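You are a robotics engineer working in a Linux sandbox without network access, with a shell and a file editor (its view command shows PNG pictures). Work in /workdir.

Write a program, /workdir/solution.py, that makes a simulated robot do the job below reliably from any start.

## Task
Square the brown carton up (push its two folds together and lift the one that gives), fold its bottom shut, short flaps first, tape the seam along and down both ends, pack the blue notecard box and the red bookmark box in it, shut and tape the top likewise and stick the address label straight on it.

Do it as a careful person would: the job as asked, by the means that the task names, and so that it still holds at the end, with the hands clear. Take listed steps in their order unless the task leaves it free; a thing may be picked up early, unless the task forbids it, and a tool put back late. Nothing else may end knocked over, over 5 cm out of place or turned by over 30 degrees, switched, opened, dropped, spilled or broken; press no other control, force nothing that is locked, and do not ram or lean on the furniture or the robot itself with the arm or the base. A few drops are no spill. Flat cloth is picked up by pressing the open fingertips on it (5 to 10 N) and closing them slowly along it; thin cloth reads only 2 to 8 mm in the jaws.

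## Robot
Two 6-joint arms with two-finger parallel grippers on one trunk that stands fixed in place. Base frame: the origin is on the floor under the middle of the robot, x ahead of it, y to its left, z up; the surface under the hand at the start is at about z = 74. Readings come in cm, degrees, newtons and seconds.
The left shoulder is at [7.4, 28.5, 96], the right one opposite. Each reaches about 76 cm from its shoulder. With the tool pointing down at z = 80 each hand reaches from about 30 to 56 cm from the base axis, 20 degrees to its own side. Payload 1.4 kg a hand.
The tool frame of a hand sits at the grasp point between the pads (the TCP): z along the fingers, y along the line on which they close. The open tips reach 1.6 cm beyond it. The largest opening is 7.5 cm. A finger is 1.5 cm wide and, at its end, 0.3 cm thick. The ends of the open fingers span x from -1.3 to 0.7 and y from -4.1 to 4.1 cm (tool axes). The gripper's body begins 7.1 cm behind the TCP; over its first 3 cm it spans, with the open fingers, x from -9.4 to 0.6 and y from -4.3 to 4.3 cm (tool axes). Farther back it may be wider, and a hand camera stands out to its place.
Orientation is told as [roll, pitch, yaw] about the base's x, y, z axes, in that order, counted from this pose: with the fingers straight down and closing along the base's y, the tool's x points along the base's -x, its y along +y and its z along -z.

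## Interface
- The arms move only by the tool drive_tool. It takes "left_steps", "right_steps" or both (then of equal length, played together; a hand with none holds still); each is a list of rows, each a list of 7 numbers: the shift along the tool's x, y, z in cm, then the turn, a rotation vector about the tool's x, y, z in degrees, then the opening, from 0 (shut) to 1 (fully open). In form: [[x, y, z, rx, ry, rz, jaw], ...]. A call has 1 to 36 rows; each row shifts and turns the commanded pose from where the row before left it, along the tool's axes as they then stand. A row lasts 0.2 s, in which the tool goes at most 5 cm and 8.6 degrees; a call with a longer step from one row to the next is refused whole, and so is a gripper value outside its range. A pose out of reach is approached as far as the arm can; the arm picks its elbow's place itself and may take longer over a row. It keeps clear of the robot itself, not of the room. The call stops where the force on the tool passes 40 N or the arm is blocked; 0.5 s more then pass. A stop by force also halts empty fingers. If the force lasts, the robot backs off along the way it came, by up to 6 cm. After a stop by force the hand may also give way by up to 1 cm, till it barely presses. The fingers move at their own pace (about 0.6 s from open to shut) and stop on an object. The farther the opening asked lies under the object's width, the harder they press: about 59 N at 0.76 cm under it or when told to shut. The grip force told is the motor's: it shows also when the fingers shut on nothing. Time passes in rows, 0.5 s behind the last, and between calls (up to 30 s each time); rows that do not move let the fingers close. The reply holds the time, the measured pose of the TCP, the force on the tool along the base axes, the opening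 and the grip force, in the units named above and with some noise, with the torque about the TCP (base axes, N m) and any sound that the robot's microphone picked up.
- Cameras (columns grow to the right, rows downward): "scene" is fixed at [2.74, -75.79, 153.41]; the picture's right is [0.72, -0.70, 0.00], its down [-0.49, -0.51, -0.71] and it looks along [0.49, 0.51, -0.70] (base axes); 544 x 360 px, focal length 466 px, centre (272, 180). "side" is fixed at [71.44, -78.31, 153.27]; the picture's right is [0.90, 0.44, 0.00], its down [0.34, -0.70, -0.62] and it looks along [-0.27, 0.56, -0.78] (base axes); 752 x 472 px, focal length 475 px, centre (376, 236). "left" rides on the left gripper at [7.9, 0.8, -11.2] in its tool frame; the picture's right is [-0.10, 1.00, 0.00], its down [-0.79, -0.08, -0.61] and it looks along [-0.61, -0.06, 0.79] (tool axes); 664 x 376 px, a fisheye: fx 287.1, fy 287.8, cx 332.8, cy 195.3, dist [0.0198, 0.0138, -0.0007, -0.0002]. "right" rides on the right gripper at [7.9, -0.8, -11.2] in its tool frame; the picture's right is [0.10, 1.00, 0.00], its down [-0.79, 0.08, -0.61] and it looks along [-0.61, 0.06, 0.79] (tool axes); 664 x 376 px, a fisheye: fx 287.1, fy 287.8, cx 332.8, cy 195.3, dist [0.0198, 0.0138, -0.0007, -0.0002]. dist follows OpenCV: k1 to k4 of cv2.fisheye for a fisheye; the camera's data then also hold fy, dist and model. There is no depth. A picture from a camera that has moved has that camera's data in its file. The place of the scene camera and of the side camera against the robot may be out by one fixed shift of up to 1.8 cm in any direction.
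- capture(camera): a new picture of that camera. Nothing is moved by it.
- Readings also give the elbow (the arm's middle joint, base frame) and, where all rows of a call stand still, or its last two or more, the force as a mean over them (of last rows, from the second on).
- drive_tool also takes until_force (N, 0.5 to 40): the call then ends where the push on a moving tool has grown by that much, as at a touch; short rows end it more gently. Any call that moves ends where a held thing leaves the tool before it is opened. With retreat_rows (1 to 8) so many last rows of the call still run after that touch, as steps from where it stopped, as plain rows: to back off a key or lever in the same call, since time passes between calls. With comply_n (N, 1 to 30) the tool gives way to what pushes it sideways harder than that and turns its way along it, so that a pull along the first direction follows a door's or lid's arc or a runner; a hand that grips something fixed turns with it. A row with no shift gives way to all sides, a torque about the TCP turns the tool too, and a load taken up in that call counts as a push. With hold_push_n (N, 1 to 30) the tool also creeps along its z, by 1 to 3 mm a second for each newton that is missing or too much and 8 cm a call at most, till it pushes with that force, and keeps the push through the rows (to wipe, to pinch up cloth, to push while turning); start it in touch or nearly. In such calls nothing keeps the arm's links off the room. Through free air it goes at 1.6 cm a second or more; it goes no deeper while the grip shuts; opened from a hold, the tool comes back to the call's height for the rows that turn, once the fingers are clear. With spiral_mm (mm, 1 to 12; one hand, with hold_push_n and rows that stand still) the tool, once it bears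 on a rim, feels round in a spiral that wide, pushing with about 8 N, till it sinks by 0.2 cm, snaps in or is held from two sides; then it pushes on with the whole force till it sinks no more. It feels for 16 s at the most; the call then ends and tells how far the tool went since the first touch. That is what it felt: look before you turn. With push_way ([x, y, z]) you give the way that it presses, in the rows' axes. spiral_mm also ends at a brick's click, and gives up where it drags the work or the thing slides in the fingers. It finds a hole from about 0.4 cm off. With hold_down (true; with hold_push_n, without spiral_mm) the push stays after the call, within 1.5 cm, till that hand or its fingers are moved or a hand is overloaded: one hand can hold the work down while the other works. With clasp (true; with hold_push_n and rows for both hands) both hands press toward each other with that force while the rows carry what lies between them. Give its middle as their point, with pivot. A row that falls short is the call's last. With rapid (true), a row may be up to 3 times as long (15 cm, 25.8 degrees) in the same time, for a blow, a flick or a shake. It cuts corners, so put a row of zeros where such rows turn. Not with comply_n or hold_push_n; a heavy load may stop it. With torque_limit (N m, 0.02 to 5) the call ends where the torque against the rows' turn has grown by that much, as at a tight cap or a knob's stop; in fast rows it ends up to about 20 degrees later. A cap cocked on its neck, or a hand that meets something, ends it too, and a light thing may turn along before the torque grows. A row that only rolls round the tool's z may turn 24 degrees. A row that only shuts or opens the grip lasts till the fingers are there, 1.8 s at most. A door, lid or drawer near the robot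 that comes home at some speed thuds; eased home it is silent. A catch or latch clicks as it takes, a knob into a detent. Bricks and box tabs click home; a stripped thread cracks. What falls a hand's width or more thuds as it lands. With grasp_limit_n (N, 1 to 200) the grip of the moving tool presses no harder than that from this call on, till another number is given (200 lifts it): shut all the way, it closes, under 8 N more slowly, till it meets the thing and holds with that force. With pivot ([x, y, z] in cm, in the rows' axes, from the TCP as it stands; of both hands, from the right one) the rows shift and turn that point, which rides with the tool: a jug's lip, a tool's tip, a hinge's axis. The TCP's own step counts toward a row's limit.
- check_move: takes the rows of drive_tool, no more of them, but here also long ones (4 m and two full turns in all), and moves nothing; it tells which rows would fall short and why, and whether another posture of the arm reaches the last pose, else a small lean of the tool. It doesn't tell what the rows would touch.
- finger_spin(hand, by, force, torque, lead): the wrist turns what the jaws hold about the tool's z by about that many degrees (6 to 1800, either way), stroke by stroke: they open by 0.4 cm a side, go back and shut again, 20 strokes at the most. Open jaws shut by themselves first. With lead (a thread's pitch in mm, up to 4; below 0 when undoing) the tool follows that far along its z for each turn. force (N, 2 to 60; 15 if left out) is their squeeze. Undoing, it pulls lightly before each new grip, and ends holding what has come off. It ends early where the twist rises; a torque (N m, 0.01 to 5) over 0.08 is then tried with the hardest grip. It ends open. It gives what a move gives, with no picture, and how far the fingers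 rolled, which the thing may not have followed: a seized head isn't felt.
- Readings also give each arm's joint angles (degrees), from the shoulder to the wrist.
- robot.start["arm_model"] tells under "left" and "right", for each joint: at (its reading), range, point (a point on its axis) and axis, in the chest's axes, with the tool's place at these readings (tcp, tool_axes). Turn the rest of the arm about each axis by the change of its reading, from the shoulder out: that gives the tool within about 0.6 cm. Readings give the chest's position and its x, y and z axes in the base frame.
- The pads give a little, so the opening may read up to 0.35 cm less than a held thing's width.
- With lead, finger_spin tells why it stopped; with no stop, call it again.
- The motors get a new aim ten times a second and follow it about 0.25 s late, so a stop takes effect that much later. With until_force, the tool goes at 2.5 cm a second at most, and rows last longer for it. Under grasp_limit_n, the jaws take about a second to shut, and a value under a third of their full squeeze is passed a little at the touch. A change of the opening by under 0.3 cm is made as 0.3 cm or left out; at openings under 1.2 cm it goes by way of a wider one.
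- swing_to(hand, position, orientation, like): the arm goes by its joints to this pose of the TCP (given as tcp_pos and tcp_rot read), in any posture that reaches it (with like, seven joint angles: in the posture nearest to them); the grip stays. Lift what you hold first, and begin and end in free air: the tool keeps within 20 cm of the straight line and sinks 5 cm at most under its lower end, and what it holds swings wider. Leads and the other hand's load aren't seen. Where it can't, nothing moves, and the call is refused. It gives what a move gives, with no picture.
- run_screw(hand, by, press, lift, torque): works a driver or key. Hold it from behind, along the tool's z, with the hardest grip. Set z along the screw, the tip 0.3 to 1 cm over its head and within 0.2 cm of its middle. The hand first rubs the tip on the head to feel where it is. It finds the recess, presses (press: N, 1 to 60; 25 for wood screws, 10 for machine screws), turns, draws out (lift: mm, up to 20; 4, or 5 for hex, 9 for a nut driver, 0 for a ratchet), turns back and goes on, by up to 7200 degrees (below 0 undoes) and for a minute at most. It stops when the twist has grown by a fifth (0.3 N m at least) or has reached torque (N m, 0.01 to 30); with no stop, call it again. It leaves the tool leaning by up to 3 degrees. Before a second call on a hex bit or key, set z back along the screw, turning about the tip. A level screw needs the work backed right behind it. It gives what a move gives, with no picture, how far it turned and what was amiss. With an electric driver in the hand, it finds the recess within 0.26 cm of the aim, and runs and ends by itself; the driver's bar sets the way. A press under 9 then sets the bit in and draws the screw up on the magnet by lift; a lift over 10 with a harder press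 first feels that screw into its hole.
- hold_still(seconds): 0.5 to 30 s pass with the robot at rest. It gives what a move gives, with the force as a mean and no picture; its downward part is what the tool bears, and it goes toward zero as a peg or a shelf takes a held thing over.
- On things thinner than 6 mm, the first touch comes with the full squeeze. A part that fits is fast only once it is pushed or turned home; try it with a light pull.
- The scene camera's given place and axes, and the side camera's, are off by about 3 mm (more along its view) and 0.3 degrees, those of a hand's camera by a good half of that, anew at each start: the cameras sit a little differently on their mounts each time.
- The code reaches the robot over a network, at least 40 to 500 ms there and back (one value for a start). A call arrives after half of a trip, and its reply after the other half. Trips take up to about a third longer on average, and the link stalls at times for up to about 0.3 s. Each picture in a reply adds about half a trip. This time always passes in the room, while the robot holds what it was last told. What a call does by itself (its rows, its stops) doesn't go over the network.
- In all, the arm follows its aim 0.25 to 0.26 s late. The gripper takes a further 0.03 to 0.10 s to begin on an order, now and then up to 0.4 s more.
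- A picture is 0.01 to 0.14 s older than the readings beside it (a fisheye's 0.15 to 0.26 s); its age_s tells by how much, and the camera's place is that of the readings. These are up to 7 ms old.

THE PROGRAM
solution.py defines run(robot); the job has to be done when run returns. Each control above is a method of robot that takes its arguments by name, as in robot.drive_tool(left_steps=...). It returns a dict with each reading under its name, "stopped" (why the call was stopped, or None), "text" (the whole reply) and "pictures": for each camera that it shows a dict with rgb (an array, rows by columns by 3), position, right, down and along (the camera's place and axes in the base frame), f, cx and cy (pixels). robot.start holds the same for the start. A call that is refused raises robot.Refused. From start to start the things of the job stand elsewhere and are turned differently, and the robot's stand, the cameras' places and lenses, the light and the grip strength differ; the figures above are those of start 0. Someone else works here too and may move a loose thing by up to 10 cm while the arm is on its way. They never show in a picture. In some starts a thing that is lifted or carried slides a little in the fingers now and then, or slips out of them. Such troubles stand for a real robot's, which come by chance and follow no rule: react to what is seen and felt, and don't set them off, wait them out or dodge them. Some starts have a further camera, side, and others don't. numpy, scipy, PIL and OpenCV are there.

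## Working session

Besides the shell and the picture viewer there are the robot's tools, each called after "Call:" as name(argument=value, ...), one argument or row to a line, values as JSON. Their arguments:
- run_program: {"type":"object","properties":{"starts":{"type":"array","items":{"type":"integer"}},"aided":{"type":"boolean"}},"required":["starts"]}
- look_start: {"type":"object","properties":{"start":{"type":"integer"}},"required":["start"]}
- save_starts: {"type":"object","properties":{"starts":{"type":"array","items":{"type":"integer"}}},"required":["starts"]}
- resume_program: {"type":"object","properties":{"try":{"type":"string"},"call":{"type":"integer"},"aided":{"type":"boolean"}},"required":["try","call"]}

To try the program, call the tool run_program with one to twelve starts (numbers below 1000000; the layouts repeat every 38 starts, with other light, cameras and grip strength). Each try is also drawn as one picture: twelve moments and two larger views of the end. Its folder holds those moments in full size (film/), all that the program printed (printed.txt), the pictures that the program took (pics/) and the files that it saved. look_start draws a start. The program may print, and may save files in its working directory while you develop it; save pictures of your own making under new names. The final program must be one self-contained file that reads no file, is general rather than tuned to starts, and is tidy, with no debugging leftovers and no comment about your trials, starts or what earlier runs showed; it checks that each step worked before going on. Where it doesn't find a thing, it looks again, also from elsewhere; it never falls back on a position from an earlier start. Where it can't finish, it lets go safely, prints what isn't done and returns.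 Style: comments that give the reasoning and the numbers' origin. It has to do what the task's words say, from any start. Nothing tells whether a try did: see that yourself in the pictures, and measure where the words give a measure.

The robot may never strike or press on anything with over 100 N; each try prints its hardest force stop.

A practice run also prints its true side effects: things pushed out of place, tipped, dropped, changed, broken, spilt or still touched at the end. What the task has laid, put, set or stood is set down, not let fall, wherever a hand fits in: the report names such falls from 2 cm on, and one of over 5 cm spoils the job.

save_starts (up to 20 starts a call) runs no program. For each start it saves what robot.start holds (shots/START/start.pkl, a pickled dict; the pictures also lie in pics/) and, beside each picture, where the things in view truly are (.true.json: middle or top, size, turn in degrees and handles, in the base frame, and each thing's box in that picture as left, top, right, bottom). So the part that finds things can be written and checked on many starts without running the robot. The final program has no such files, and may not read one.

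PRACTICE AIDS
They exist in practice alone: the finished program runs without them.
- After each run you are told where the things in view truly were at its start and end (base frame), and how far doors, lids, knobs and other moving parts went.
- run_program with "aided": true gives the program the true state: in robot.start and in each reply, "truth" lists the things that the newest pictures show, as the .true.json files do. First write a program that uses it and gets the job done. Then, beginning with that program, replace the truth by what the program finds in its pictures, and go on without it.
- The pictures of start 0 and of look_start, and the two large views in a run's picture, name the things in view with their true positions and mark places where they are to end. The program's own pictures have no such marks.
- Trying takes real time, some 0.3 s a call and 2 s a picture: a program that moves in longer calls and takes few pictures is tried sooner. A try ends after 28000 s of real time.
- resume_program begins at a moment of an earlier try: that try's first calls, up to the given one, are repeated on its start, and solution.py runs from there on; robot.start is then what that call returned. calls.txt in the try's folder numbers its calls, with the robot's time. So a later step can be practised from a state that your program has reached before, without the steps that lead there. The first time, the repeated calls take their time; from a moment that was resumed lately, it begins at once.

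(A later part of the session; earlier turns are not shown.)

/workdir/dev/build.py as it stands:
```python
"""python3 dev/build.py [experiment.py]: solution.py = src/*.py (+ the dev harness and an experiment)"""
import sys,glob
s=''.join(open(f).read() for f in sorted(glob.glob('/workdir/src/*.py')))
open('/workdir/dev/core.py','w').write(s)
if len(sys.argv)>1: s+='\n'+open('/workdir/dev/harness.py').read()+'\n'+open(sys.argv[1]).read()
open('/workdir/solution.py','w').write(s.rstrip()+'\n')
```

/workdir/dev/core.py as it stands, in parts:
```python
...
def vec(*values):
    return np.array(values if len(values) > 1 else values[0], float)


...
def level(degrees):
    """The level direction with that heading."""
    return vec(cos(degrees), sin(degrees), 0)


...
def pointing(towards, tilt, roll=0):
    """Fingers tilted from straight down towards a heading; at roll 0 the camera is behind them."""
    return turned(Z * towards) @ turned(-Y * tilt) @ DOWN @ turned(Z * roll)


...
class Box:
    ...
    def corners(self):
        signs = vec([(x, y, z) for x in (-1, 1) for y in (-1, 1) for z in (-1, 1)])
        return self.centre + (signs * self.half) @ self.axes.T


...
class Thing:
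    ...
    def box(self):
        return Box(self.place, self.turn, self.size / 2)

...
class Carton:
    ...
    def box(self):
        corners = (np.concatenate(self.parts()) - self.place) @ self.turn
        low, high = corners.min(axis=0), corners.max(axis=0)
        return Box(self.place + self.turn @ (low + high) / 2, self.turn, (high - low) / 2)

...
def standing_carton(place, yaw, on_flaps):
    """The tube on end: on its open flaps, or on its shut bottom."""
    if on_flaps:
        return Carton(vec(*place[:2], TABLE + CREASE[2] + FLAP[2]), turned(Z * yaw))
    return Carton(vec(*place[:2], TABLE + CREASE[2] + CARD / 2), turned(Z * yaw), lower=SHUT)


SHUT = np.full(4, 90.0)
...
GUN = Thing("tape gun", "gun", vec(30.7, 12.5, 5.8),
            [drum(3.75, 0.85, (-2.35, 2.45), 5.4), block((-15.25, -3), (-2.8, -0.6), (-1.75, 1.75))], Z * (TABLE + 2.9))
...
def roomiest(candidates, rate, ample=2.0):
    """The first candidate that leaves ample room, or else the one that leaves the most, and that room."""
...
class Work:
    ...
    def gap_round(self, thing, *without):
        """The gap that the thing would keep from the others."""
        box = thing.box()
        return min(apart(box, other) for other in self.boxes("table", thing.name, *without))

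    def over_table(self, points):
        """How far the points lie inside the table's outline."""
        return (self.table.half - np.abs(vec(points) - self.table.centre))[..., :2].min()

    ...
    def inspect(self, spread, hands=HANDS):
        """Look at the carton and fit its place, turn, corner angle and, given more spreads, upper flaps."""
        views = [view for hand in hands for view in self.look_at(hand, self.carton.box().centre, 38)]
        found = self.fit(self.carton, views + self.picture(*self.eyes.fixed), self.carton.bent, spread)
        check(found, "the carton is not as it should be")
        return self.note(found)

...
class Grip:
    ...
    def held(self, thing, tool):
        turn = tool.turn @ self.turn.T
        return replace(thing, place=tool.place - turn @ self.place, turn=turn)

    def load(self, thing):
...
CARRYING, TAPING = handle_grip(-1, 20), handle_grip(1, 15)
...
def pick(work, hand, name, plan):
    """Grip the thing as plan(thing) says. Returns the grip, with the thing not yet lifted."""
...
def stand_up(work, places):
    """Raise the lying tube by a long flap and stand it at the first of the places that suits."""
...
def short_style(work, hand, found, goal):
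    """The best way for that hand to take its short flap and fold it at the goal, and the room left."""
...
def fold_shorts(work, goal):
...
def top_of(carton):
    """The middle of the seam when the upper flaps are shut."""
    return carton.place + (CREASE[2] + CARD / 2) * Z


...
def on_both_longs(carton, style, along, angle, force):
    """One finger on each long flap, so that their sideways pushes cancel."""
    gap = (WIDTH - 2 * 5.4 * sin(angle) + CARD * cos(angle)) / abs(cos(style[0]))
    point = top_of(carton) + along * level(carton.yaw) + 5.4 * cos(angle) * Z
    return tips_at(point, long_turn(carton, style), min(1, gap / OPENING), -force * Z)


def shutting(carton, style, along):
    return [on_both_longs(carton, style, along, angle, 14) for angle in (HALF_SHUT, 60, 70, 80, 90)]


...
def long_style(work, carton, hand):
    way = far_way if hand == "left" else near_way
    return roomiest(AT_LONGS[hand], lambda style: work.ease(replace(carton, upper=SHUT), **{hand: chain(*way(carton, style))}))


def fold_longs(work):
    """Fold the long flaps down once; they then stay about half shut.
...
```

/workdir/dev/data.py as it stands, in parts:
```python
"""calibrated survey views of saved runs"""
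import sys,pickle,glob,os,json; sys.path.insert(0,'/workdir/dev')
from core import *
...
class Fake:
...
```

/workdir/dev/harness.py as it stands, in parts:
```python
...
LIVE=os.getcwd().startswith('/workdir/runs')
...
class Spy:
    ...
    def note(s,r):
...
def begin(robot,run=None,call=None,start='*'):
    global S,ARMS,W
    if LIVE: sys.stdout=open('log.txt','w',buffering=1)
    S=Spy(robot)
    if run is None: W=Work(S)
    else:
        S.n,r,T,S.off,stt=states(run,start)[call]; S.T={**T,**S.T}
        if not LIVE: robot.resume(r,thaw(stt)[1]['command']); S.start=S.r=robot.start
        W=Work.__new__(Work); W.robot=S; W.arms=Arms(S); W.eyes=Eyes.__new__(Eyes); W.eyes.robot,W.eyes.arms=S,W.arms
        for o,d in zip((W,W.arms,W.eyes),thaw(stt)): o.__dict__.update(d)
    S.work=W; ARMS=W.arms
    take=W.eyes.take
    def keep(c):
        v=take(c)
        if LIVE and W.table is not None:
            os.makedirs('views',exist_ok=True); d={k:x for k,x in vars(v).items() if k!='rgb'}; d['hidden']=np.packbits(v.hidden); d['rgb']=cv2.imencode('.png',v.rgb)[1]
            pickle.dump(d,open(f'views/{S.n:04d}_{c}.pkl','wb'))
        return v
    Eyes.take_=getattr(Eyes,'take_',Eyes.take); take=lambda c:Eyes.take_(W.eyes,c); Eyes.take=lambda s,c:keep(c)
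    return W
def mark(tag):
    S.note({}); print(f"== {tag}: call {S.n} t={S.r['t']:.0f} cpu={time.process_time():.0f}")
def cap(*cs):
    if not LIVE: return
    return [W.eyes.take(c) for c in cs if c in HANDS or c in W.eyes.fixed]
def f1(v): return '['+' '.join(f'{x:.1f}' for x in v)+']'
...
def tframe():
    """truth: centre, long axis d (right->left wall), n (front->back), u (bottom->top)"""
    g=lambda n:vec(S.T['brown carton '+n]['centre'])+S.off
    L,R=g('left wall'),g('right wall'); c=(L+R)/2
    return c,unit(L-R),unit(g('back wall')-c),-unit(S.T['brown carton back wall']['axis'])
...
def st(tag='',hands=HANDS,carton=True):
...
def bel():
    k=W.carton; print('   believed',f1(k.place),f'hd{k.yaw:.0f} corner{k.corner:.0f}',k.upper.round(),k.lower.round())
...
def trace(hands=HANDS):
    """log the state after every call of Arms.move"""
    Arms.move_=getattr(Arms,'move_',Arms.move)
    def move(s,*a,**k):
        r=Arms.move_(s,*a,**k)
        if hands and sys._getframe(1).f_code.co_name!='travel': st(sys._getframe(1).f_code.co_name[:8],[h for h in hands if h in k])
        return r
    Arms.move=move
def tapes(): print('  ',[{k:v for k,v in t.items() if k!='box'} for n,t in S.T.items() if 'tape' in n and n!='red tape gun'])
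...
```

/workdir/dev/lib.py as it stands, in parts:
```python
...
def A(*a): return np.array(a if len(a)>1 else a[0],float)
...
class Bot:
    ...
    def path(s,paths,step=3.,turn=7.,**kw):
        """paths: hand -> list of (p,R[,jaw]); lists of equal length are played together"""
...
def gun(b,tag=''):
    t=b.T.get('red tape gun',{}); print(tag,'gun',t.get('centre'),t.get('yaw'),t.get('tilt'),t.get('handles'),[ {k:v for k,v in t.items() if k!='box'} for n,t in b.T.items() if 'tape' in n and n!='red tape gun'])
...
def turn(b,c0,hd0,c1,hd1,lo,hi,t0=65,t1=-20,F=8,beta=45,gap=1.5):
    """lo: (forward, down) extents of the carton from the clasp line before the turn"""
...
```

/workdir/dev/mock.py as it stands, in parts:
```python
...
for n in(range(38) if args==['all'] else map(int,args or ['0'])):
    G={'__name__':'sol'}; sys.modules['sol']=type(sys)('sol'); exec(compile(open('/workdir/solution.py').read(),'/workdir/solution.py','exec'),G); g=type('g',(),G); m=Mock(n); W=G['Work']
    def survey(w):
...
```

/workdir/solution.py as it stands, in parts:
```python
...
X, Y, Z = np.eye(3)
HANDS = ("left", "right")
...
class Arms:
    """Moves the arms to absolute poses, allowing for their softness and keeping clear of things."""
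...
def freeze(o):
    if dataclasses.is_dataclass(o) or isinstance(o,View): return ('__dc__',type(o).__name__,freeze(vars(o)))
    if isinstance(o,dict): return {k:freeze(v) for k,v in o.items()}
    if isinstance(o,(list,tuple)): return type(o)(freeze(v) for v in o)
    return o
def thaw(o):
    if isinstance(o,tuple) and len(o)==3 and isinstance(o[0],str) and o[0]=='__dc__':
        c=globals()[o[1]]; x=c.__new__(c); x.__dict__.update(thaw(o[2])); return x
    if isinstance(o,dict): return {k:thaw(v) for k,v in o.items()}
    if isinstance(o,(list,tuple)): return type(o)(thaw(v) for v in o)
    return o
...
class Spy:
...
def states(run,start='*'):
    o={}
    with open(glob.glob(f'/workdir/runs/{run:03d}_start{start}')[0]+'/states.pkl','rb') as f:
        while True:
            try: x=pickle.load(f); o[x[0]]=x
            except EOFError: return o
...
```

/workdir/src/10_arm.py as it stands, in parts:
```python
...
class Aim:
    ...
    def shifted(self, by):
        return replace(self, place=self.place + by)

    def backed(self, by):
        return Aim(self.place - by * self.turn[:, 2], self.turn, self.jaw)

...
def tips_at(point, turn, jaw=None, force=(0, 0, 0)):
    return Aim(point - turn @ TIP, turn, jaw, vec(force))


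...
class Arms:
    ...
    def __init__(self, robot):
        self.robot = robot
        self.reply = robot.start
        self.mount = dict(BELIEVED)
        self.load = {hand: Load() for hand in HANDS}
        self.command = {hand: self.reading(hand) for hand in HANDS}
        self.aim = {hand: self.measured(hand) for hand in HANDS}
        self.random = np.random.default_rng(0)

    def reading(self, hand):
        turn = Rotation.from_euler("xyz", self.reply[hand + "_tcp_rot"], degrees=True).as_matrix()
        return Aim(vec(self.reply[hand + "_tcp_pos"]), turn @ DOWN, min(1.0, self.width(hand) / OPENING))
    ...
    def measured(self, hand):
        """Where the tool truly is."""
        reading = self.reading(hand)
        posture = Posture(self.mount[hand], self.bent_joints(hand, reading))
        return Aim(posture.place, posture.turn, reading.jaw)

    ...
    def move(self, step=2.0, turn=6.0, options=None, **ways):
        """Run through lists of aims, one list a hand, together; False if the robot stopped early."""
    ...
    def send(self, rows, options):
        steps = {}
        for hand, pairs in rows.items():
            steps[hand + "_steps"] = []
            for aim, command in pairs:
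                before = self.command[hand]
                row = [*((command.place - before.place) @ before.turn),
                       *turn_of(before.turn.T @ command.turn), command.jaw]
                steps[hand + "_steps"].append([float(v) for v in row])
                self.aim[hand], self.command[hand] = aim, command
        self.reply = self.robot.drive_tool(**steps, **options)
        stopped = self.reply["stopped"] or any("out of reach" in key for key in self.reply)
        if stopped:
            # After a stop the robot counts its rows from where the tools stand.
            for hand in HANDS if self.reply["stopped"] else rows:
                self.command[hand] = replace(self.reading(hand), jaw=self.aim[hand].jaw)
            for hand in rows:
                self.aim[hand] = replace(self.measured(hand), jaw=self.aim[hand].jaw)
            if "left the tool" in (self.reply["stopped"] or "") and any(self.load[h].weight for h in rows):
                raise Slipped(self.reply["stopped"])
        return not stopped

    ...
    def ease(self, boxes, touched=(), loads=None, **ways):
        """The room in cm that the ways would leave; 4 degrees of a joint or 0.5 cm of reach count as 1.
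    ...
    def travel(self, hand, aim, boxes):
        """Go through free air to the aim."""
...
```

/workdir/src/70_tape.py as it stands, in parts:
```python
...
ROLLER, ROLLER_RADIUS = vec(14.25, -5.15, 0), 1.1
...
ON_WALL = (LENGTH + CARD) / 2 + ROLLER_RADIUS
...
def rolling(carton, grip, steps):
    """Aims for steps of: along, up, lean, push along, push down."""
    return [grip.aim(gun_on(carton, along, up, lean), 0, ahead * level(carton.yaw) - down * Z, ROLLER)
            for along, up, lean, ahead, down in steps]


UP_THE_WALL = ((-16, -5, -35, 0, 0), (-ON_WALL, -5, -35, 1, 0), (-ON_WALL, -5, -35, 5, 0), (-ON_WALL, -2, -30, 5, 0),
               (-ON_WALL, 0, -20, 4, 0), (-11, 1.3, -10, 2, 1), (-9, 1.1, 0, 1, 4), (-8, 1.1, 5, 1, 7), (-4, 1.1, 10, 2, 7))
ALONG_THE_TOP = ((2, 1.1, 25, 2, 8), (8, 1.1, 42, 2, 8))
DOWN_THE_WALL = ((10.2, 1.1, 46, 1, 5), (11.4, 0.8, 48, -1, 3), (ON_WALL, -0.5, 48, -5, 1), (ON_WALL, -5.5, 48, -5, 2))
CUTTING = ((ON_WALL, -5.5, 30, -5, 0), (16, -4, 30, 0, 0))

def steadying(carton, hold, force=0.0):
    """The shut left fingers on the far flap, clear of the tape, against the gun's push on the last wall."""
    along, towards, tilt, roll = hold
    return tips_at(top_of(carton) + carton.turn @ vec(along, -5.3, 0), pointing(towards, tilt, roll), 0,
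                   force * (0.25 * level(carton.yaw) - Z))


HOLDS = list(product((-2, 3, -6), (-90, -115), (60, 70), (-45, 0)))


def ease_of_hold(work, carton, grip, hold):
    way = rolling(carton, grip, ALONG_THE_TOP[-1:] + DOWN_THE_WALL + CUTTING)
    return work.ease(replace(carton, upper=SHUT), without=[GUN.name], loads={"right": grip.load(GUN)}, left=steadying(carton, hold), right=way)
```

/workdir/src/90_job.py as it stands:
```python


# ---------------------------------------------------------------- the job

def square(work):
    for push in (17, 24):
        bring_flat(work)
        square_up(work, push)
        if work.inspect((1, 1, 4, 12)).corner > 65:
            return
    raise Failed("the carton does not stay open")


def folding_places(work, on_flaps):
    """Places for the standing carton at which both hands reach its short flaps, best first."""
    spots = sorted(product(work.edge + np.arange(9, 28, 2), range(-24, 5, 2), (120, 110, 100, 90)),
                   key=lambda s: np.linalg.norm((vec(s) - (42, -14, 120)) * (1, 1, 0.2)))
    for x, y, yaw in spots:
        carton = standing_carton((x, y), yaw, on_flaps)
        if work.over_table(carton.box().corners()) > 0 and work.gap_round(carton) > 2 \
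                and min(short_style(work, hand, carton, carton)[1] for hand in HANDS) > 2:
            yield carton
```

```bash
cd /workdir; grep -h HEARD runs/0{46,50,51,52}_*/log.txt | head -8; grep -h -i "heard" runs/0{46,50,51,52}_*/log.txt | head -5 | cut -c1-250; python3 - <<'E'
s=open('src/10_arm.py').read()
s=s.replace('''        self.random = np.random.default_rng(0)

    def reading''','''        self.random = np.random.default_rng(0)
        self.heard = ""

    def reading''')
s=s.replace('''        stopped = self.reply["stopped"] or any''','''        self.heard += str(self.reply.get("heard") or "")
        stopped = self.reply["stopped"] or any''')
open('src/10_arm.py','w').write(s)
s=open('src/70_tape.py').read()
i=s.index('def steadying')
s=s[:i]+'''def steadying(carton, hold, force=0.0):
    """The shut left fingers on the far flap, clear of the tape, against the gun's push on the last wall."""
    along, towards, tilt, roll = hold
    return tips_at(top_of(carton) + carton.turn @ vec(along, -5.3, 0.1), pointing(towards, tilt, roll), 0, -force * Z)


HOLDS = list(product((2, -2, 5), (-90, -105), (72, 60), (-45, 0, -80)))
ACROSS_SEAM = (180, 50)


def hold_for(work, carton):
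    """The best way for the left hand to steady the carton while the gun passes, and the room left."""
    way = rolling(carton, TAPING, ALONG_THE_TOP + DOWN_THE_WALL + CUTTING)
    return roomiest(HOLDS, lambda hold: work.ease(replace(carton, upper=SHUT), without=[GUN.name], right=way,
                                                  loads={"right": TAPING.load(GUN)}, left=steadying(carton, hold)), 3.5)


def tape_seam(work):
    arms, carton = work.arms, work.carton
    d, hold = level(carton.yaw), hold_for(work, carton)[0]
    grip = pick(work, "right", GUN.name, lambda gun: TAPING)
    parked = work.things[GUN.name]
    open_on, pressing = on_both_longs(carton, ACROSS_SEAM, 4, 35, 0), shutting(carton, ACROSS_SEAM, 4)
    work.travel(left=open_on.shifted(5 * Z))
    arms.move(step=1, left=[open_on, *pressing])
    carton = work.note(replace(carton, upper=SHUT))
    first, *up = rolling(carton, grip, UP_THE_WALL)
    arms.move(step=1, right=grip.aim(parked).shifted(4 * Z))
    work.travel(GUN.name, right=first)
    mark('at wall'); cap('right', 'scene')
    for aim in up:
        arms.move(step=1, turn=4, right=aim, left=replace(pressing[-1], force=-13 * Z - 0.5 * (aim.force @ d) * d)); gun()
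    mark('up')
    arms.move(left=[replace(pressing[-1], force=np.zeros(3)), pressing[-1].backed(6)])
    work.travel(GUN.name, left=steadying(carton, hold).shifted(4 * Z))
    arms.move(step=1, left=[steadying(carton, hold), steadying(carton, hold, 12)])
    mark('hold')
    for aim in rolling(carton, grip, ALONG_THE_TOP + DOWN_THE_WALL + CUTTING):
        arms.move(step=1, turn=4, right=aim, left=replace(steadying(carton, hold), force=-13 * Z - 0.5 * (aim.force @ d) * d)); gun()
    mark('cut'); cap('scene', 'side')
'''
open('src/70_tape.py','w').write(s)
s=open('dev/harness.py').read()
s+='''def gun():
    """true roller against the true carton: along, across, up, lean"""
    t=S.T.get('red tape gun')
    if not LIVE or not t or 'brown carton right wall' not in S.T: return
    k=TAPING.held(GUN,ARMS.measured('right')); c,d,n,u=tframe(); d=d*np.sign(d@level(W.carton.yaw)); F=np.c_[d,np.cross(Z,d),Z]; r=k.place+k.turn@ROLLER
    print('      roller',f1((r-c-4.97*Z)@F),f'lean{np.degrees(np.arctan2(-k.turn[:,0]@d,-k.turn[2,0])):.0f}','gun true-believed',f1((vec(t['centre'])+S.off-k.place)@F))
'''
s=s.replace("    S.work=W; ARMS=W.arms\n","    S.work=W; ARMS=W.arms\n")
open('dev/harness.py','w').write(s)
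E
cat > x/e.py <<'E'
def run(robot):
    w=begin(robot,65,209); trace(); print('>',hold_for(w,w.carton))
    tape_seam(w); tapes()
E
python3 dev/build.py x/e.py; python3 dev/mock.py 18
```

```text
   HEARD rip
   HEARD rip, rip
   HEARD rip
   HEARD rip
   HEARD rip
   HEARD rip
   HEARD rip
   HEARD rip, rip
   HEARD rip
   HEARD rip, rip
   HEARD rip
   HEARD rip
   HEARD rip
18 ok 28c 255r 3p 1s > ((5, -105, 72, -45), np.float64(0.774674794943528))
```

Call:
resume_program(
  try="065_start18",
  call=209,
  aided=true,
)

```text
start 18: the program ran to its end; ended at 477 s after 36 calls; force stops 0; side effects: order carton back bottom is still touched; order gun is still touched; picture: runs/066_start18/film.png
truly, at the start (base frame, cm): brown carton middle [45.7, -18.2, 74.2], turned 1.0 degrees; blue notecard box middle [44.0, 5.3, 75.6], turned -154.0 degrees; brown carton inside top [45.8, -22.4, 81.6], turned 1.0 degrees; red bookmark box middle [40.8, 20.9, 75.3], turned 110.0 degrees; address label middle [59.3, 10.5, 81.5], turned -69.0 degrees; brown carton left wall middle [42.4, -18.3, 74.8], turned to 2.0 degrees (shut 90.0, open 0.0); brown carton left top flap middle [42.3, -10.2, 74.8], turned to 0.0 degrees (shut 90.0, open 0.0); brown carton left bottom flap middle [42.6, -26.4, 74.8], turned to 0.0 degrees (shut 90.0, open 0.0); brown carton front top flap middle [45.5, -9.7, 74.2], turned to 0.0 degrees (shut 90.0, open 0.0); brown carton front bottom flap middle [45.9, -26.7, 74.2], turned to 0.0 degrees (shut 90.0, open 0.0); label feeder middle [62.5, 11.8, 77.7], turned -69.0 degrees; brown carton back top flap middle [60.0, -9.4, 75.1], turned to 0.0 degrees (shut 90.0, open 0.0); brown carton back wall middle [60.2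, -17.9, 75.1], turned to 178.0 degrees (shut 90.0, open 0.0); brown carton back bottom flap middle [60.3, -26.4, 75.1], turned to 0.0 degrees (shut 90.0, open 0.0); brown carton right top flap middle [63.3, -9.8, 74.4], turned to -0.0 degrees (shut 90.0, open 0.0); red tape gun middle [49.5, -47.6, 76.9], turned 10.0 degrees
truly, at the end (base frame, cm): brown carton middle [33.4, -15.2, 86.1], turned -64.0 degrees; blue notecard box middle [52.6, 28.5, 75.6], turned -180.0 degrees; brown carton inside top [40.0, -11.9, 90.4], turned -64.0 degrees; red bookmark box middle [40.8, 20.9, 75.3], turned 110.0 degrees; address label middle [59.3, 10.5, 81.5], turned -69.0 degrees; brown carton back bottom flap middle [43.4, -10.4, 90.9], turned to 90.3 degrees (shut 90.0, open 0.0); brown carton left bottom flap middle [36.9, -5.7, 90.6], turned to 90.0 degrees (shut 90.0, open 0.0); brown carton back wall middle [46.8, -8.7, 86.1], turned to 90.6 degrees (shut 90.0, open 0.0); red tape gun middle [32.9, 2.6, 105.0], turned -59.0 degrees; brown carton left wall middle [35.3, -2.4, 86.1], turned to 89.4 degrees (shut 90.0, open 0.0); brown carton front bottom flap middle [36.7, -13.6, 90.9], turned to 90.3 degrees (shut 90.0, open 0.0); brown carton right bottom flap middle [43.2, -18.2, 90.6], turned to 90.0 degrees (shut 90.0, open 0.0); brown carton back top flap middle [46.8, -8.7, 77.6], turned to -1.0 degrees (shut 90.0, open 0.0); brown carton left top flap middle [35.3, -2.4, 78.0], turned to 0.3 degrees (shut 90.0, open 0.0); brown carton right wall middle [44.8, -21.6, 86.1], turned to 89.4 degrees (shut 90.0, open 0.0); brown carton front top flap middle [33.5, -15.2, 77.6], turned to 2.5 degrees (shut 90.0, open 0.0)
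truly, parts that move: brown carton left wall turns from 90 (shut) to 0 (open) degrees: 2 at the start, 2 to 91.8 on the way, 89.4 at the end; brown carton left top flap turns from 90 (shut) to 0 (open) degrees: 0 at the start, 0 to 0.3 on the way, 0.3 at the end; brown carton left bottom flap turns from 90 (shut) to 0 (open) degrees: 0 at the start, 0 to 96.3 on the way, 90 at the end; brown carton front top flap turns from 90 (shut) to 0 (open) degrees: 0 at the start, -0.1 to 2.5 on the way, 2.5 at the end; brown carton front bottom flap turns from 90 (shut) to 0 (open) degrees: 0 at the start, 0 to 90.3 on the way, 90.3 at the end; brown carton back top flap turns from 90 (shut) to 0 (open) degrees: 0 at the start, -1.2 to 1.4 on the way, -1 at the end; brown carton back wall turns from 90 (shut) to 0 (open) degrees: 178 at the start, 88.2 to 178 on the way, 90.6 at the end; brown carton back bottom flap turns from 90 (shut) to 0 (open) degrees: 0 at the start, -7.9 to 90.3 on the way, 90.3 at the end
```

```bash
cd /workdir; ./lg | cut -c1-200 | sed 's/tape_sea//; s/dz0.00 //; s/dz-0.00 //'
```

```text
> ((5, -105, 72, -45), np.float64(0.774674794943528))
#216 pick c[40.7 -13.5 86.1] hd116 th90 sh89 B:87,87,49,46 T:0,0,1,1 R e[0.1 0.2 0.3] F[-0.1 -0.1 -0.3] w5.3
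#217 pick c[40.7 -13.5 86.1] hd116 th90 sh89 B:87,87,49,46 T:0,0,1,1 R e[0.1 0.2 0.3] F[-0.1 -0.1 -0.3] w5.3
#218 grip c[40.7 -13.5 86.1] hd116 th90 sh89 B:87,87,49,46 T:0,0,1,1 R e[0.1 0.2 0.1] F[-0.4 -0.2 0.1] w2.2
#220  c[40.7 -13.4 86.1] hd115 th90 sh89 B:90,90,90,90 T:0,0,1,1 L e[0.5 -0.2 0.6] F[-0.8 0.4 -14.5] w3.5
#221  c[40.7 -13.4 86.1] hd115 th90 sh89 B:90,90,90,90 T:0,0,1,1 R e[0.0 0.3 -0.3] F[-0.7 -0.2 5.6] w2.2
== at wall: call 222 t=436 cpu=1
#225  c[40.7 -13.4 86.1] hd115 th90 sh89 B:90,90,90,90 T:0,0,1,1 L e[0.5 -0.4 0.6] F[-1.0 0.9 -12.8] w3.5 R e[0.2 -0.1 -0.1] F[-0.4 -0.9 4.3] w2.2
      roller [-11.7 -0.3 -5.0] lean-35 gun true-believed [-0.3 -0.3 0.2]
   #226 HEARD rip
#226  c[40.3 -12.4 86.1] hd116 th90 sh89 B:90,90,90,90 T:0,0,1,1 L e[0.4 -0.8 0.6] F[-0.5 0.5 -11.8] w3.5 R e[-0.2 0.5 -0.4] F[-2.5 0.9 4.7] w2.2
      roller [-11.7 0.3 -4.7] lean-37 gun true-believed [-0.3 -0.3 0.3]
   #227 HEARD rip
#227  c[40.3 -12.3 86.1] hd116 th90 sh89 B:90,90,90,90 T:0,0,1,1 L e[0.4 -0.8 0.6] F[-0.6 0.4 -11.8] w3.5 R e[-0.2 0.5 -0.6] F[-1.9 1.4 5.4] w2.2
      roller [-11.7 0.5 -2.0] lean-32 gun true-believed [-0.3 -0.4 0.3]
   #228 HEARD rip
#228  c[40.3 -12.3 86.1] hd116 th90 sh90 B:90,90,90,90 T:0,0,1,1 L e[0.4 -0.9 0.6] F[-0.9 1.3 -11.5] w3.5 R e[-1.5 2.8 -0.7] F[-0.7 -2.9 5.2] w2.2
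      roller [-7.4 1.6 1.1] lean-28 gun true-believed [-0.1 -0.4 0.3]
#229  c[40.3 -12.3 86.1] hd116 th90 sh90 B:90,90,90,90 T:0,0,1,1 L e[0.4 -0.8 0.6] F[-1.1 1.5 -12.0] w3.5 R e[-0.8 1.6 -1.1] F[-0.6 -2.3 5.6] w2.2
      roller [-8.8 1.1 0.9] lean-15 gun true-believed [-0.1 -0.3 0.3]
   #230 HEARD rip
#230  c[40.3 -12.3 86.1] hd116 th90 sh90 B:90,90,90,90 T:0,0,1,1 L e[0.3 -0.6 0.6] F[-1.0 1.3 -12.5] w3.5 R e[-0.5 0.9 -0.6] F[0.2 -0.7 0.8] w2.2
      roller [-8.3 0.7 0.8] lean-2 gun true-believed [-0.2 -0.3 0.4]
#231  c[40.3 -12.3 86.1] hd116 th90 sh90 B:90,90,90,90 T:0,0,1,1 L e[0.3 -0.6 0.6] F[-1.0 1.3 -12.5] w3.5 R e[-0.2 0.6 -0.4] F[-0.1 -0.1 -2.2] w2.2
      roller [-8.0 0.5 0.8] lean4 gun true-believed [-0.1 -0.3 0.3]
   #232 HEARD rip
#232  c[40.3 -12.3 86.1] hd116 th90 sh90 B:90,90,90,90 T:0,0,1,1 L e[0.3 -0.8 0.6] F[-0.7 1.2 -12.4] w3.5 R e[-0.3 1.1 -0.4] F[-1.1 -0.2 -1.4] w2.2
      roller [-3.1 0.1 0.8] lean8 gun true-believed [-0.1 -0.3 0.3]
== up: call 232 t=449 cpu=2
#233  c[40.3 -12.3 86.1] hd116 th90 sh90 B:90,90,90,90 T:0,0,1,1 L e[0.3 -0.3 0.1] F[-0.9 1.3 1.0] w3.5
#235  c[40.3 -12.3 86.1] hd116 th90 sh90 B:90,90,90,90 T:0,0,1,1 L e[0.2 -0.0 0.6] F[-0.6 -0.1 -12.9] w0.0
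== hold: call 235 t=459 cpu=2
   #236 HEARD rip, rip
#236  c[40.2 -12.3 86.1] hd116 th90 sh90 B:90,90,90,90 T:0,0,1,1 L e[0.1 -0.0 0.6] F[-0.2 -1.0 -14.0] w0.0 R e[-0.3 1.3 -0.1] F[-0.5 0.5 -2.6] w2.2
      roller [3.3 -0.5 0.8] lean22 gun true-believed [-0.1 -0.3 0.3]
   #237 HEARD rip, rip
#237  c[40.2 -12.3 86.1] hd117 th90 sh89 B:90,90,90,90 T:0,0,1,1 L e[0.2 -0.0 0.6] F[-0.2 -1.0 -14.0] w0.0 R e[-0.1 0.7 0.3] F[-0.4 1.4 -3.1] w2.2
      roller [8.8 -0.7 0.8] lean38 gun true-believed [-0.0 -0.3 0.3]
   #238 SHORT right hand out of reach, approached as far as the arm can row 1 (row 1: the arm would meet the other arm; short by 0.4 cm and 1.0 degrees)
#238  c[40.3 -12.3 86.1] hd116 th90 sh89 B:90,90,90,90 T:0,0,1,1 L e[0.0 0.0 0.0] F[0.0 0.0 0.0] w0.0 R e[0.0 0.0 0.0] F[0.0 0.0 0.0] w2.2
      roller [9.0 -0.5 0.7] lean38 gun true-believed [-0.2 -0.3 0.4]
   #239 STOP stopped in row 4 (left hand): the arm was blocked (forearm on the other arm); the commanded pose is now the measured one
#239  c[40.9 -12.0 86.1] hd116 th90 sh89 B:90,90,90,90 T:0,0,1,1 L e[0.0 0.0 0.0] F[0.0 0.0 0.0] w0.0 R e[0.0 0.0 0.0] F[0.0 0.0 0.0] w2.2
      roller [8.2 1.0 0.8] lean40 gun true-believed [0.1 -0.3 0.3]
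   #240 STOP stopped in row 10 (left hand): the arm was blocked (arm near the other arm); the commanded pose is now the measured one
   #240 SHORT left hand out of reach, approached as far as the arm can row 10 (row 10: the arm would meet the other arm; short by 0.7 cm and 1.0 degrees)
#240  c[40.7 -12.1 86.1] hd116 th90 sh89 B:90,90,90,90 T:0,0,1,-0 L e[0.0 0.0 0.0] F[0.0 0.0 0.0] w0.0 R e[0.0 0.0 0.0] F[0.0 0.0 0.0] w2.2
      roller [5.6 2.6 0.9] lean57 gun true-believed [0.2 -0.4 0.2]
#241  c[40.6 -12.2 86.1] hd116 th90 sh89 B:90,90,90,90 T:0,0,1,-1 L e[0.7 0.5 0.6] F[-2.4 -0.2 -14.2] w0.0 R e[1.1 -4.4 1.9] F[0.2 -0.6 -4.9] w2.2
      roller [2.7 3.9 0.8] lean64 gun true-believed [0.2 -0.3 0.1]
#242  c[40.6 -12.2 86.1] hd116 th90 sh89 B:90,90,90,90 T:0,0,1,-1 L e[0.7 0.5 0.6] F[-2.4 -0.2 -14.2] w0.0 R e[1.3 -5.4 3.0] F[1.5 0.5 -7.0] w2.2
      roller [0.2 3.4 0.7] lean48 gun true-believed [0.2 -0.2 0.2]
   #243 HEARD rip
   #243 SHORT right hand out of reach, approached as far as the arm can row 9 (row 9: the arm would meet the other arm; short by 0.6 cm and 1.0 degrees)
#243  c[40.6 -12.2 86.1] hd116 th90 sh89 B:90,90,90,90 T:0,0,1,-1 L e[0.0 0.0 0.0] F[0.0 0.0 0.0] w0.0 R e[0.0 0.0 0.0] F[0.0 0.0 0.0] w2.2
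      roller [14.3 -0.9 -1.4] lean27 gun true-believed [-0.1 -0.3 0.3]
== cut: call 243 t=477 cpu=2
   []
```

```bash
cd /workdir; ./vw 66 scene,side 1 40 -12 90 24 560
```

```text
(no output)
```

View /workdir/v/a.png

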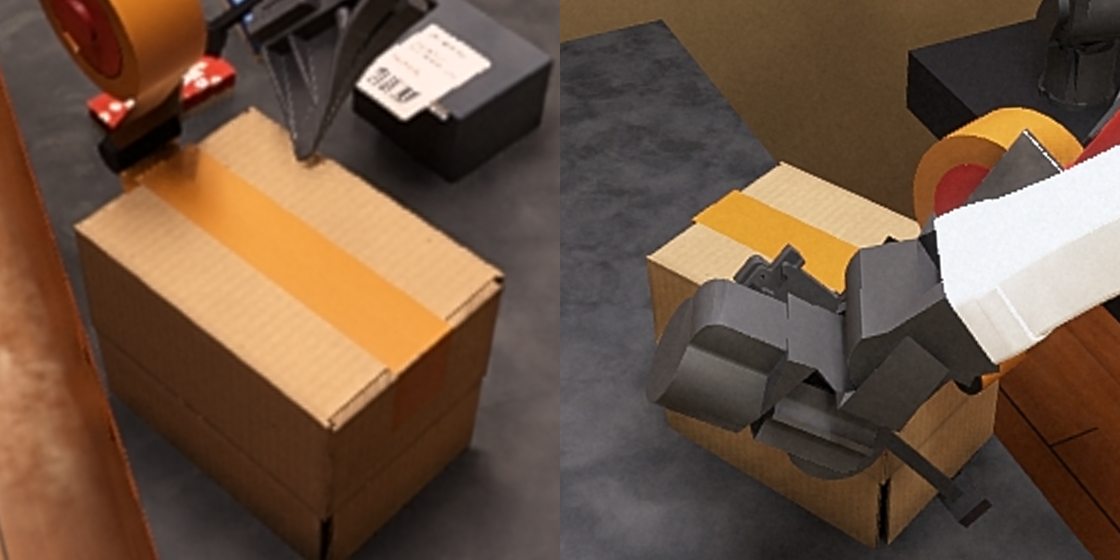

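```bash
cd /workdir; python3 - <<'E'
s=open('src/70_tape.py').read()
i=s.index('UP_THE_WALL ='); j=s.index('def steadying')
s=s[:i]+'''UP_THE_WALL = ((-16, -5, -35, 0, 0), (-ON_WALL, -5, -35, 1, 0), (-ON_WALL, -5, -35, 5, 0), (-ON_WALL, -2.2, -30, 5, 0))
ONTO_THE_TOP = ((-ON_WALL, -1.5, -25, 2, 0), (-ON_WALL, 1.3, -15, 0, -1), (-9.6, 1.3, -5, 0, 0), (-9.6, 1.1, 0, 0, 7),
                (-4, 1.1, 10, 1, 7))
ALONG_THE_TOP = ((2, 1.1, 25, 1, 8), (8, 1.1, 42, 1, 8), (9.4, 1.1, 46, 0, 7))
DOWN_THE_WALL = ((9.4, 1.1, 48, 0, 1), (12.2, 1.1, 48, 0.5, 0), (12.2, -1.2, 48, 0, 0.5), (ON_WALL, -1.2, 48, -5, 0.5),
                 (ON_WALL, -3.5, 48, -5, 1.5), (ON_WALL, -5.5, 48, -5, 1.5))
CUTTING = ((ON_WALL, -5.5, 40, -5, 0), (ON_WALL, -5.5, 32, -5, 0), (13.5, -5.5, 25, -3, 0), (16, -4, 25, 0, 0))


'''+s[j:]
s=s.replace("first, *up = rolling(carton, grip, UP_THE_WALL)","first, *up = rolling(carton, grip, UP_THE_WALL)")
s=s.replace('''    mark('up')
''','''    # The push may have slid the carton along; the roller shows where its wall now is.
    gun_now = grip.held(GUN, arms.measured("right"))
    slid = (gun_now.place + gun_now.turn @ ROLLER - carton.place) @ d + ON_WALL
    carton = work.note(replace(carton, place=carton.place + slid * d)); print('slid', slid)
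    for aim in rolling(carton, grip, ONTO_THE_TOP):
        arms.move(step=1, turn=4, right=aim, left=replace(pressing[-1], force=-13 * Z - 0.5 * (aim.force @ d) * d)); gun()
    mark('up')
''')
open('src/70_tape.py','w').write(s)
s=open('src/90_job.py').read()
i=s.index('def folding_places')
s=s[:i]+'''def room_to_close(work, carton, enough):
    """The least room that folding and taping would leave there; the tests end once it is too little."""
    shut, gun = replace(carton, upper=SHUT), {"right": TAPING.load(GUN)}
    tests = (lambda: 2 * work.over_table(carton.box().corners()) + 2,
             lambda: work.gap_round(carton, GUN.name),
             lambda: short_style(work, "left", carton, carton)[1],
             lambda: work.ease(shut, without=[GUN.name], loads=gun, right=rolling(carton, TAPING, TAPE_RUN)),
             lambda: long_style(work, carton, "right")[1] + 0.5,
             lambda: long_style(work, carton, "left")[1],
             lambda: short_style(work, "right", carton, carton)[1],
             lambda: hold_for(work, carton)[1] - 1.5)
    room = np.inf
    for test in tests:
        room = min(room, test())
        if room < enough:
            break
    return room


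def closing_places(work, on_flaps):
    """Places for the standing carton at which it can be folded and taped, the best first."""
    spots = sorted(product(work.edge + np.arange(9, 30, 2), range(-26, -3, 2), (128, 122, 134)),
                   key=lambda s: np.linalg.norm((vec(s) - (42 if on_flaps else 45, -14, 128)) * (1, 1, 0.3)))
    for enough in (2, 1, 0):
        cartons = (standing_carton(spot[:2], spot[2], on_flaps) for spot in spots)
        yield from (carton for carton in cartons if room_to_close(work, carton, enough) > enough)
'''
open('src/90_job.py','w').write(s)
s=open('src/70_tape.py').read()
s=s.replace("\n\ndef steadying","TAPE_RUN = UP_THE_WALL + ONTO_THE_TOP + ALONG_THE_TOP + DOWN_THE_WALL + CUTTING\n\n\ndef steadying",1).replace("0, 0))\n\nTAPE_RUN","0, 0))\nTAPE_RUN")
open('src/70_tape.py','w').write(s)
E
cat > x/e.py <<'E'
def run(robot):
    w=begin(robot,57,139)
    stand_up(w,closing_places(w,True)); g=w.carton; print('>',g.place,g.yaw); w.inspect((1,1,4,12)); st(); mark('stood')
    fold_shorts(w,g); w.inspect((1,1,4,3,8,8,3,3)); bel(); st(); mark('shorts')
    fold_longs(w); w.inspect((1,1,4,2,2,2,6,6)); bel(); st(); mark('longs')
    trace(); print('>',hold_for(w,w.carton))
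    tape_seam(w)
E
python3 dev/build.py x/e.py; python3 dev/mock.py 18
```

```text
18 ok 81c 728r 15p 19s stand the carton up=2.5/18s look=1.2/0s look=1.3/0s > [ 42.  -14.   86.2] 128.0 > ((5, -105, 72, -80), np.float64(3.0054278614572016))
```

Call:
resume_program(
  try="057_start18",
  call=139,
  aided=true,
)

```text
start 18: the program crashed; ended at 404 s after 60 calls; force stops 0; side effects: order carton front bottom is still touched; picture: runs/067_start18/film.png
truly, at the start (base frame, cm): brown carton middle [45.7, -18.2, 74.2], turned 1.0 degrees; blue notecard box middle [44.0, 5.3, 75.6], turned -154.0 degrees; brown carton inside top [45.8, -22.4, 81.6], turned 1.0 degrees; red bookmark box middle [40.8, 20.9, 75.3], turned 110.0 degrees; address label middle [59.3, 10.5, 81.5], turned -69.0 degrees; brown carton left wall middle [42.4, -18.3, 74.8], turned to 2.0 degrees (shut 90.0, open 0.0); brown carton left top flap middle [42.3, -10.2, 74.8], turned to 0.0 degrees (shut 90.0, open 0.0); brown carton left bottom flap middle [42.6, -26.4, 74.8], turned to 0.0 degrees (shut 90.0, open 0.0); brown carton front top flap middle [45.5, -9.7, 74.2], turned to 0.0 degrees (shut 90.0, open 0.0); brown carton front bottom flap middle [45.9, -26.7, 74.2], turned to 0.0 degrees (shut 90.0, open 0.0); label feeder middle [62.5, 11.8, 77.7], turned -69.0 degrees; brown carton back top flap middle [60.0, -9.4, 75.1], turned to 0.0 degrees (shut 90.0, open 0.0); brown carton back wall middle [60.2, -17.9, 75.1], turned to 178.0 degrees (shut 90.0, open 0.0); brown carton back bottom flap middle [60.3, -26.4, 75.1], turned to 0.0 degrees (shut 90.0, open 0.0); brown carton right top flap middle [63.3, -9.8, 74.4], turned to -0.0 degrees (shut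 90.0, open 0.0); red tape gun middle [49.5, -47.6, 76.9], turned 10.0 degrees
truly, at the end (base frame, cm): brown carton middle [39.1, -13.7, 86.1], turned -64.0 degrees; blue notecard box middle [52.6, 28.5, 75.6], turned -180.0 degrees; brown carton inside top [45.8, -10.5, 90.4], turned -64.0 degrees; red bookmark box middle [40.8, 20.9, 75.3], turned 110.0 degrees; address label middle [59.3, 10.5, 81.5], turned -69.0 degrees; brown carton front bottom flap middle [39.9, -13.3, 94.5], turned to 14.5 degrees (shut 90.0, open 0.0); brown carton left bottom flap middle [42.7, -4.2, 91.1], turned to 82.6 degrees (shut 90.0, open 0.0); brown carton right bottom flap middle [48.9, -16.8, 90.9], turned to 84.6 degrees (shut 90.0, open 0.0); brown carton left wall middle [41.1, -0.9, 86.1], turned to 89.4 degrees (shut 90.0, open 0.0); brown carton back bottom flap middle [51.0, -8.0, 94.3], turned to 26.7 degrees (shut 90.0, open 0.0); brown carton right wall middle [50.5, -20.1, 86.1], turned to 89.4 degrees (shut 90.0, open 0.0); brown carton back wall middle [52.5, -7.3, 86.1], turned to 90.6 degrees (shut 90.0, open 0.0); brown carton front top flap middle [39.0, -13.7, 77.6], turned to -0.9 degrees (shut 90.0, open 0.0); brown carton left top flap middle [41.1, -0.9, 78.0], turned to 0.3 degrees (shut 90.0, open 0.0); brown carton right top flap middle [50.5, -20.1, 78.0], turned to 0.0 degrees (shut 90.0, open 0.0); brown carton back top flap middle [52.5, -7.4, 77.6], turned to 1.0 degrees (shut 90.0, open 0.0)
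truly, parts that move: brown carton left wall turns from 90 (shut) to 0 (open) degrees: 2 at the start, 2 to 89.5 on the way, 89.4 at the end; brown carton left top flap turns from 90 (shut) to 0 (open) degrees: 0 at the start, 0 to 0.3 on the way, 0.3 at the end; brown carton left bottom flap turns from 90 (shut) to 0 (open) degrees: 0 at the start, -16 to 143.8 on the way, 82.6 at the end; brown carton front top flap turns from 90 (shut) to 0 (open) degrees: 0 at the start, -10.5 to 2.4 on the way, -0.9 at the end; brown carton front bottom flap turns from 90 (shut) to 0 (open) degrees: 0 at the start, -1.4 to 40.1 on the way, 14.5 at the end; brown carton back top flap turns from 90 (shut) to 0 (open) degrees: 0 at the start, 0 to 4.5 on the way, 1 at the end; brown carton back wall turns from 90 (shut) to 0 (open) degrees: 178 at the start, 90.5 to 178 on the way, 90.6 at the end; brown carton back bottom flap turns from 90 (shut) to 0 (open) degrees: 0 at the start, -28.2 to 51.3 on the way, 26.7 at the end
Traceback (most recent call last):
  File "solution.py", line 1959, in run
    fold_longs(w); w.inspect((1,1,4,2,2,2,6,6)); bel(); st(); mark('longs')
                   ~~~~~~~~~^^^^^^^^^^^^^^^^^^^
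  File "solution.py", line 1108, in inspect
    views = [view for hand in hands for view in self.look_at(hand, self.carton.box().centre, 38)]
                                                ~~~~~~~~~~~~^^^^^^^^^^^^^^^^^^^^^^^^^^^^^^^^^^^^
  File "solution.py", line 1068, in look_at
    self.travel(**{hand: choose("look", self.outlooks(hand, point, distance), rate, ample=4)})
                         ~~~~~~^^^^^^^^^^^^^^^^^^^^^^^^^^^^^^^^^^^^^^^^^^^^^^^^^^^^^^^^^^^^^
  File "solution.py", line 957, in choose
    check(room > -1, f"there is no room to {what}")
    ~~~~~^^^^^^^^^^^^^^^^^^^^^^^^^^^^^^^^^^^^^^^^^^
  File "solution.py", line 963, in check
    raise Failed(complaint)
<run_path>.Failed: there is no room to look
```

```bash
cd /workdir; cat > lg <<'E'
#!/bin/bash
d=$(ls -d /workdir/runs/* | tail -1); [ -n "$1" ] && d=$(ls -d /workdir/runs/$(printf %03d $1)_*)
sed -E 's/dz-?0.00 //; s/ th90//; s/np.float64//g; s/ B:90,90,90,90//; s/-0\.0/0/g; s/0\.0([] ])/0\1/g; s/ gun true-believed/ g/' $d/log.txt | cut -c1-220
E
./lg | sed 's/tape_sea//'
```

```text
> [ 42.  -14.   86.2] 128.0
#156  c[42.0 -14.7 86.1] hd126 sh70 B:0,-0,0,-8 T:0,-0,1,0 L e[0.1 -0.1 0] F[-0.4 0.2 0.3] w3.8 R e[-0.1 0.2 -0.2] F[-0.3 -0.3 0.9] w1.0
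== stood: call 156 t=319 cpu=18
   believed [42.1 -14.3 86.2] hd128 corner93 [ 96.  94.  -0. -13.] [0. 0. 0. 0.]
#178  c[42.1 -14.3 86.1] hd128 sh87 B:87,75,1,-12 T:0,0,1,1 L e[-0.1 -0.1 -0.3] F[0.3 0.2 3.2] w2.7 R e[0.1 0.4 -0.2] F[-0.5 -0.9 1.3] w2.7
== shorts: call 178 t=363 cpu=19
   #199 STOP stopped in row 6 (right hand): the held thing left the tool; the commanded pose is now the measured one
```

```bash
cd /workdir; cat > dev/hist.py <<'E'
"""hist RUN from to [start]: states of a run, call by call"""
import sys; sys.path.insert(0,'/workdir/dev')
src=open('/workdir/solution.py').read(); G={'__name__':'sol'}; sys.modules['sol']=type(sys)('sol'); exec(compile(src,'solution','exec'),G); globals().update({k:v for k,v in G.items() if k!='__name__'})
from data import Fake
a=sys.argv[1:]; X=states(int(a[0]),a[3] if len(a)>3 else '*'); f=Fake(0); f.Refused=None
import io,contextlib,re
last=None
for n in range(int(a[1]),int(a[2])+1):
    if n not in X: continue
    S=G['S']=Spy(f); S.n,S.r,S.T,S.off,stt=X[n]; A=G['ARMS']=Arms(f); A.__dict__.update(thaw(stt)[1]); A.reply=S.r
    hs=[h for h in HANDS if last is None or not(np.allclose(last[h].place,A.aim[h].place) and np.allclose(last[h].force,A.aim[h].force) and last[h].jaw==A.aim[h].jaw)]; last=dict(A.aim)
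    if not hs: continue
    o=io.StringIO()
    with contextlib.redirect_stdout(o): st('',hs)
    print(re.sub(r'dz-?0.00 | th90','',o.getvalue().strip()).replace('-0.0','0').replace('0.0','0'),S.r.get('heard') or '',(S.r.get('stopped') or '')[:70])
E
python3 dev/hist.py 67 179 200
```

```text
#179  c[42.1 -14.3 86.1] hd128 th90 sh87 B:87,75,1,-12 T:0,0,1,1 L e[-0.1 -0.1 -0.3] F[0.3 0.2 3.2] w2.7 R e[0 0.4 0.1] F[0.1 -0.4 -0.2] w7.5  
#180  c[42.1 -14.3 86.1] hd128 th90 sh87 B:87,75,1,-12 T:0,0,1,1 L e[0.1 0 0.1] F[-0.2 -0.1 0] w3.8  
#181  c[42.1 -14.3 86.1] hd128 th90 sh87 B:87,75,1,-12 T:0,0,1,1 L e[0 0.2 -0.2] F[-0.3 0.2 0.5] w3.8  
#182  c[42.1 -14.4 86.2] hd127 th90 sh87 B:85,75,1,-0 T:0,0,0,1 L e[0.1 0 0] F[-0.6 0.7 0.6] w0.2  
#183  c[42.1 -14.4 86.2] hd128 th90 sh87 B:96,95,1,-0 T:0,0,0,1 R e[-0.6 0 -0.1] F[1.0 0.3 -2.7] w7.5  
#184  c[42.2 -14.4 86.1] hd128 th90 sh87 B:96,95,1,50 T:0,0,0,1 L e[0.2 0 0.2] F[-1.2 0.7 -8.6] w0.2  
#185  c[42.2 -14.4 86.1] hd128 th90 sh87 B:95,95,1,50 T:0,0,0,1 R e[0 0.2 0.2] F[-0.1 -0.4 -0.3] w7.5  
#186  c[42.1 -14.4 86.1] hd128 th90 sh88 B:85,89,7,51 T:0,0,0,1 L e[0.1 -0.1 0.1] F[-3.1 -0.2 -8.4] w0.2 R e[0.1 0.1 0] F[1.4 0.9 0.3] w7.5  
#187  c[42.3 -14.5 86.2] hd128 th90 sh88 B:86,88,16,51 T:0,0,0,2 L e[0.1 -0.1 0.1] F[-6.5 -2.6 -8.2] w0.2 R e[0.4 0.1 -0.1] F[4.2 3.4 -0.1] w7.5  
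#188  c[42.3 -14.5 86.1] hd128 th90 sh88 B:86,88,23,51 T:0,0,0,2 L e[0.1 -0.1 0.1] F[-7.8 -3.4 -8.2] w0.2 R e[0.1 -0.2 -0.1] F[5.7 5.0 -2.0] w7.5  
#189  c[42.5 -14.5 86.2] hd128 th90 sh89 B:87,88,39,51 T:0,0,0,2 L e[0.1 0 0.1] F[-7.1 -3.4 -8.5] w0.2 R e[0.5 0 0] F[4.9 4.5 -4.1] w7.5  
#190  c[42.8 -14.3 86.2] hd129 th90 sh89 B:87,88,40,51 T:0,0,-1,4 L e[0.4 0.2 0.1] F[-7.5 -2.0 -7.7] w0.2 R e[0.2 -0.3 1.0] F[4.6 6.0 -10.4] w7.4  
#191  c[43.0 -14.0 86.1] hd129 th90 sh89 B:87,88,36,51 T:0,0,-2,4 L e[0.6 0.6 0] F[-3.0 0.5 1.1] w0.2 R e[-1.6 -1.1 -1.0] F[1.1 1.6 -8.3] w7.5  
#192  c[42.7 -14.2 86.1] hd129 th90 sh89 B:86,86,35,34 T:0,0,1,2 L e[0.9 0.7 0.9] F[-2.4 -0.4 -0.4] w2.3  
#193  c[43.6 -12.3 86.1] hd136 th90 sh90 B:83,85,20,28 T:0,0,0,2 L e[0.5 0.1 0] F[-5.3 2.4 2.6] w2.3  
#194  c[43.7 -12.2 86.1] hd135 th90 sh89 B:83,85,18,27 T:0,0,0,1 R e[-2.1 -1.5 -2.9] F[0.2 0 -4.9] w7.5  
#195  c[44.2 -12.4 86.1] hd130 th90 sh89 B:83,85,19,27 T:0,0,0,1 R e[-1.8 -1.4 -2.5] F[0.2 0.5 -6.7] w6.8  
#196  c[44.7 -12.2 86.1] hd127 th90 sh89 B:83,85,16,27 T:0,0,-1,2 R e[-1.6 -1.5 -1.6] F[0.5 1.7 -10.4] w5.8  
#197  c[45.1 -12.1 86.1] hd125 th90 sh89 B:83,85,12,27 T:0,0,-2,2 R e[-1.4 -1.5 -0.7] F[1.0 2.9 -14.3] w5.1  
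#198  c[45.9 -11.6 86.1] hd125 th90 sh89 B:83,85,8,27 T:0,0,-10,2 R e[-0.7 -1.2 0.2] F[1.2 3.6 -17.2] w4.8  
#199  c[46.3 -10.7 86.1] hd116 th90 sh89 B:83,85,14,27 T:0,0,-1,1 R e[5.4 6.6 -12.1] F[-9.8 -43.5 69.1] w4.7  stopped in row 6 (right hand): the held thing left the tool; the comma
```

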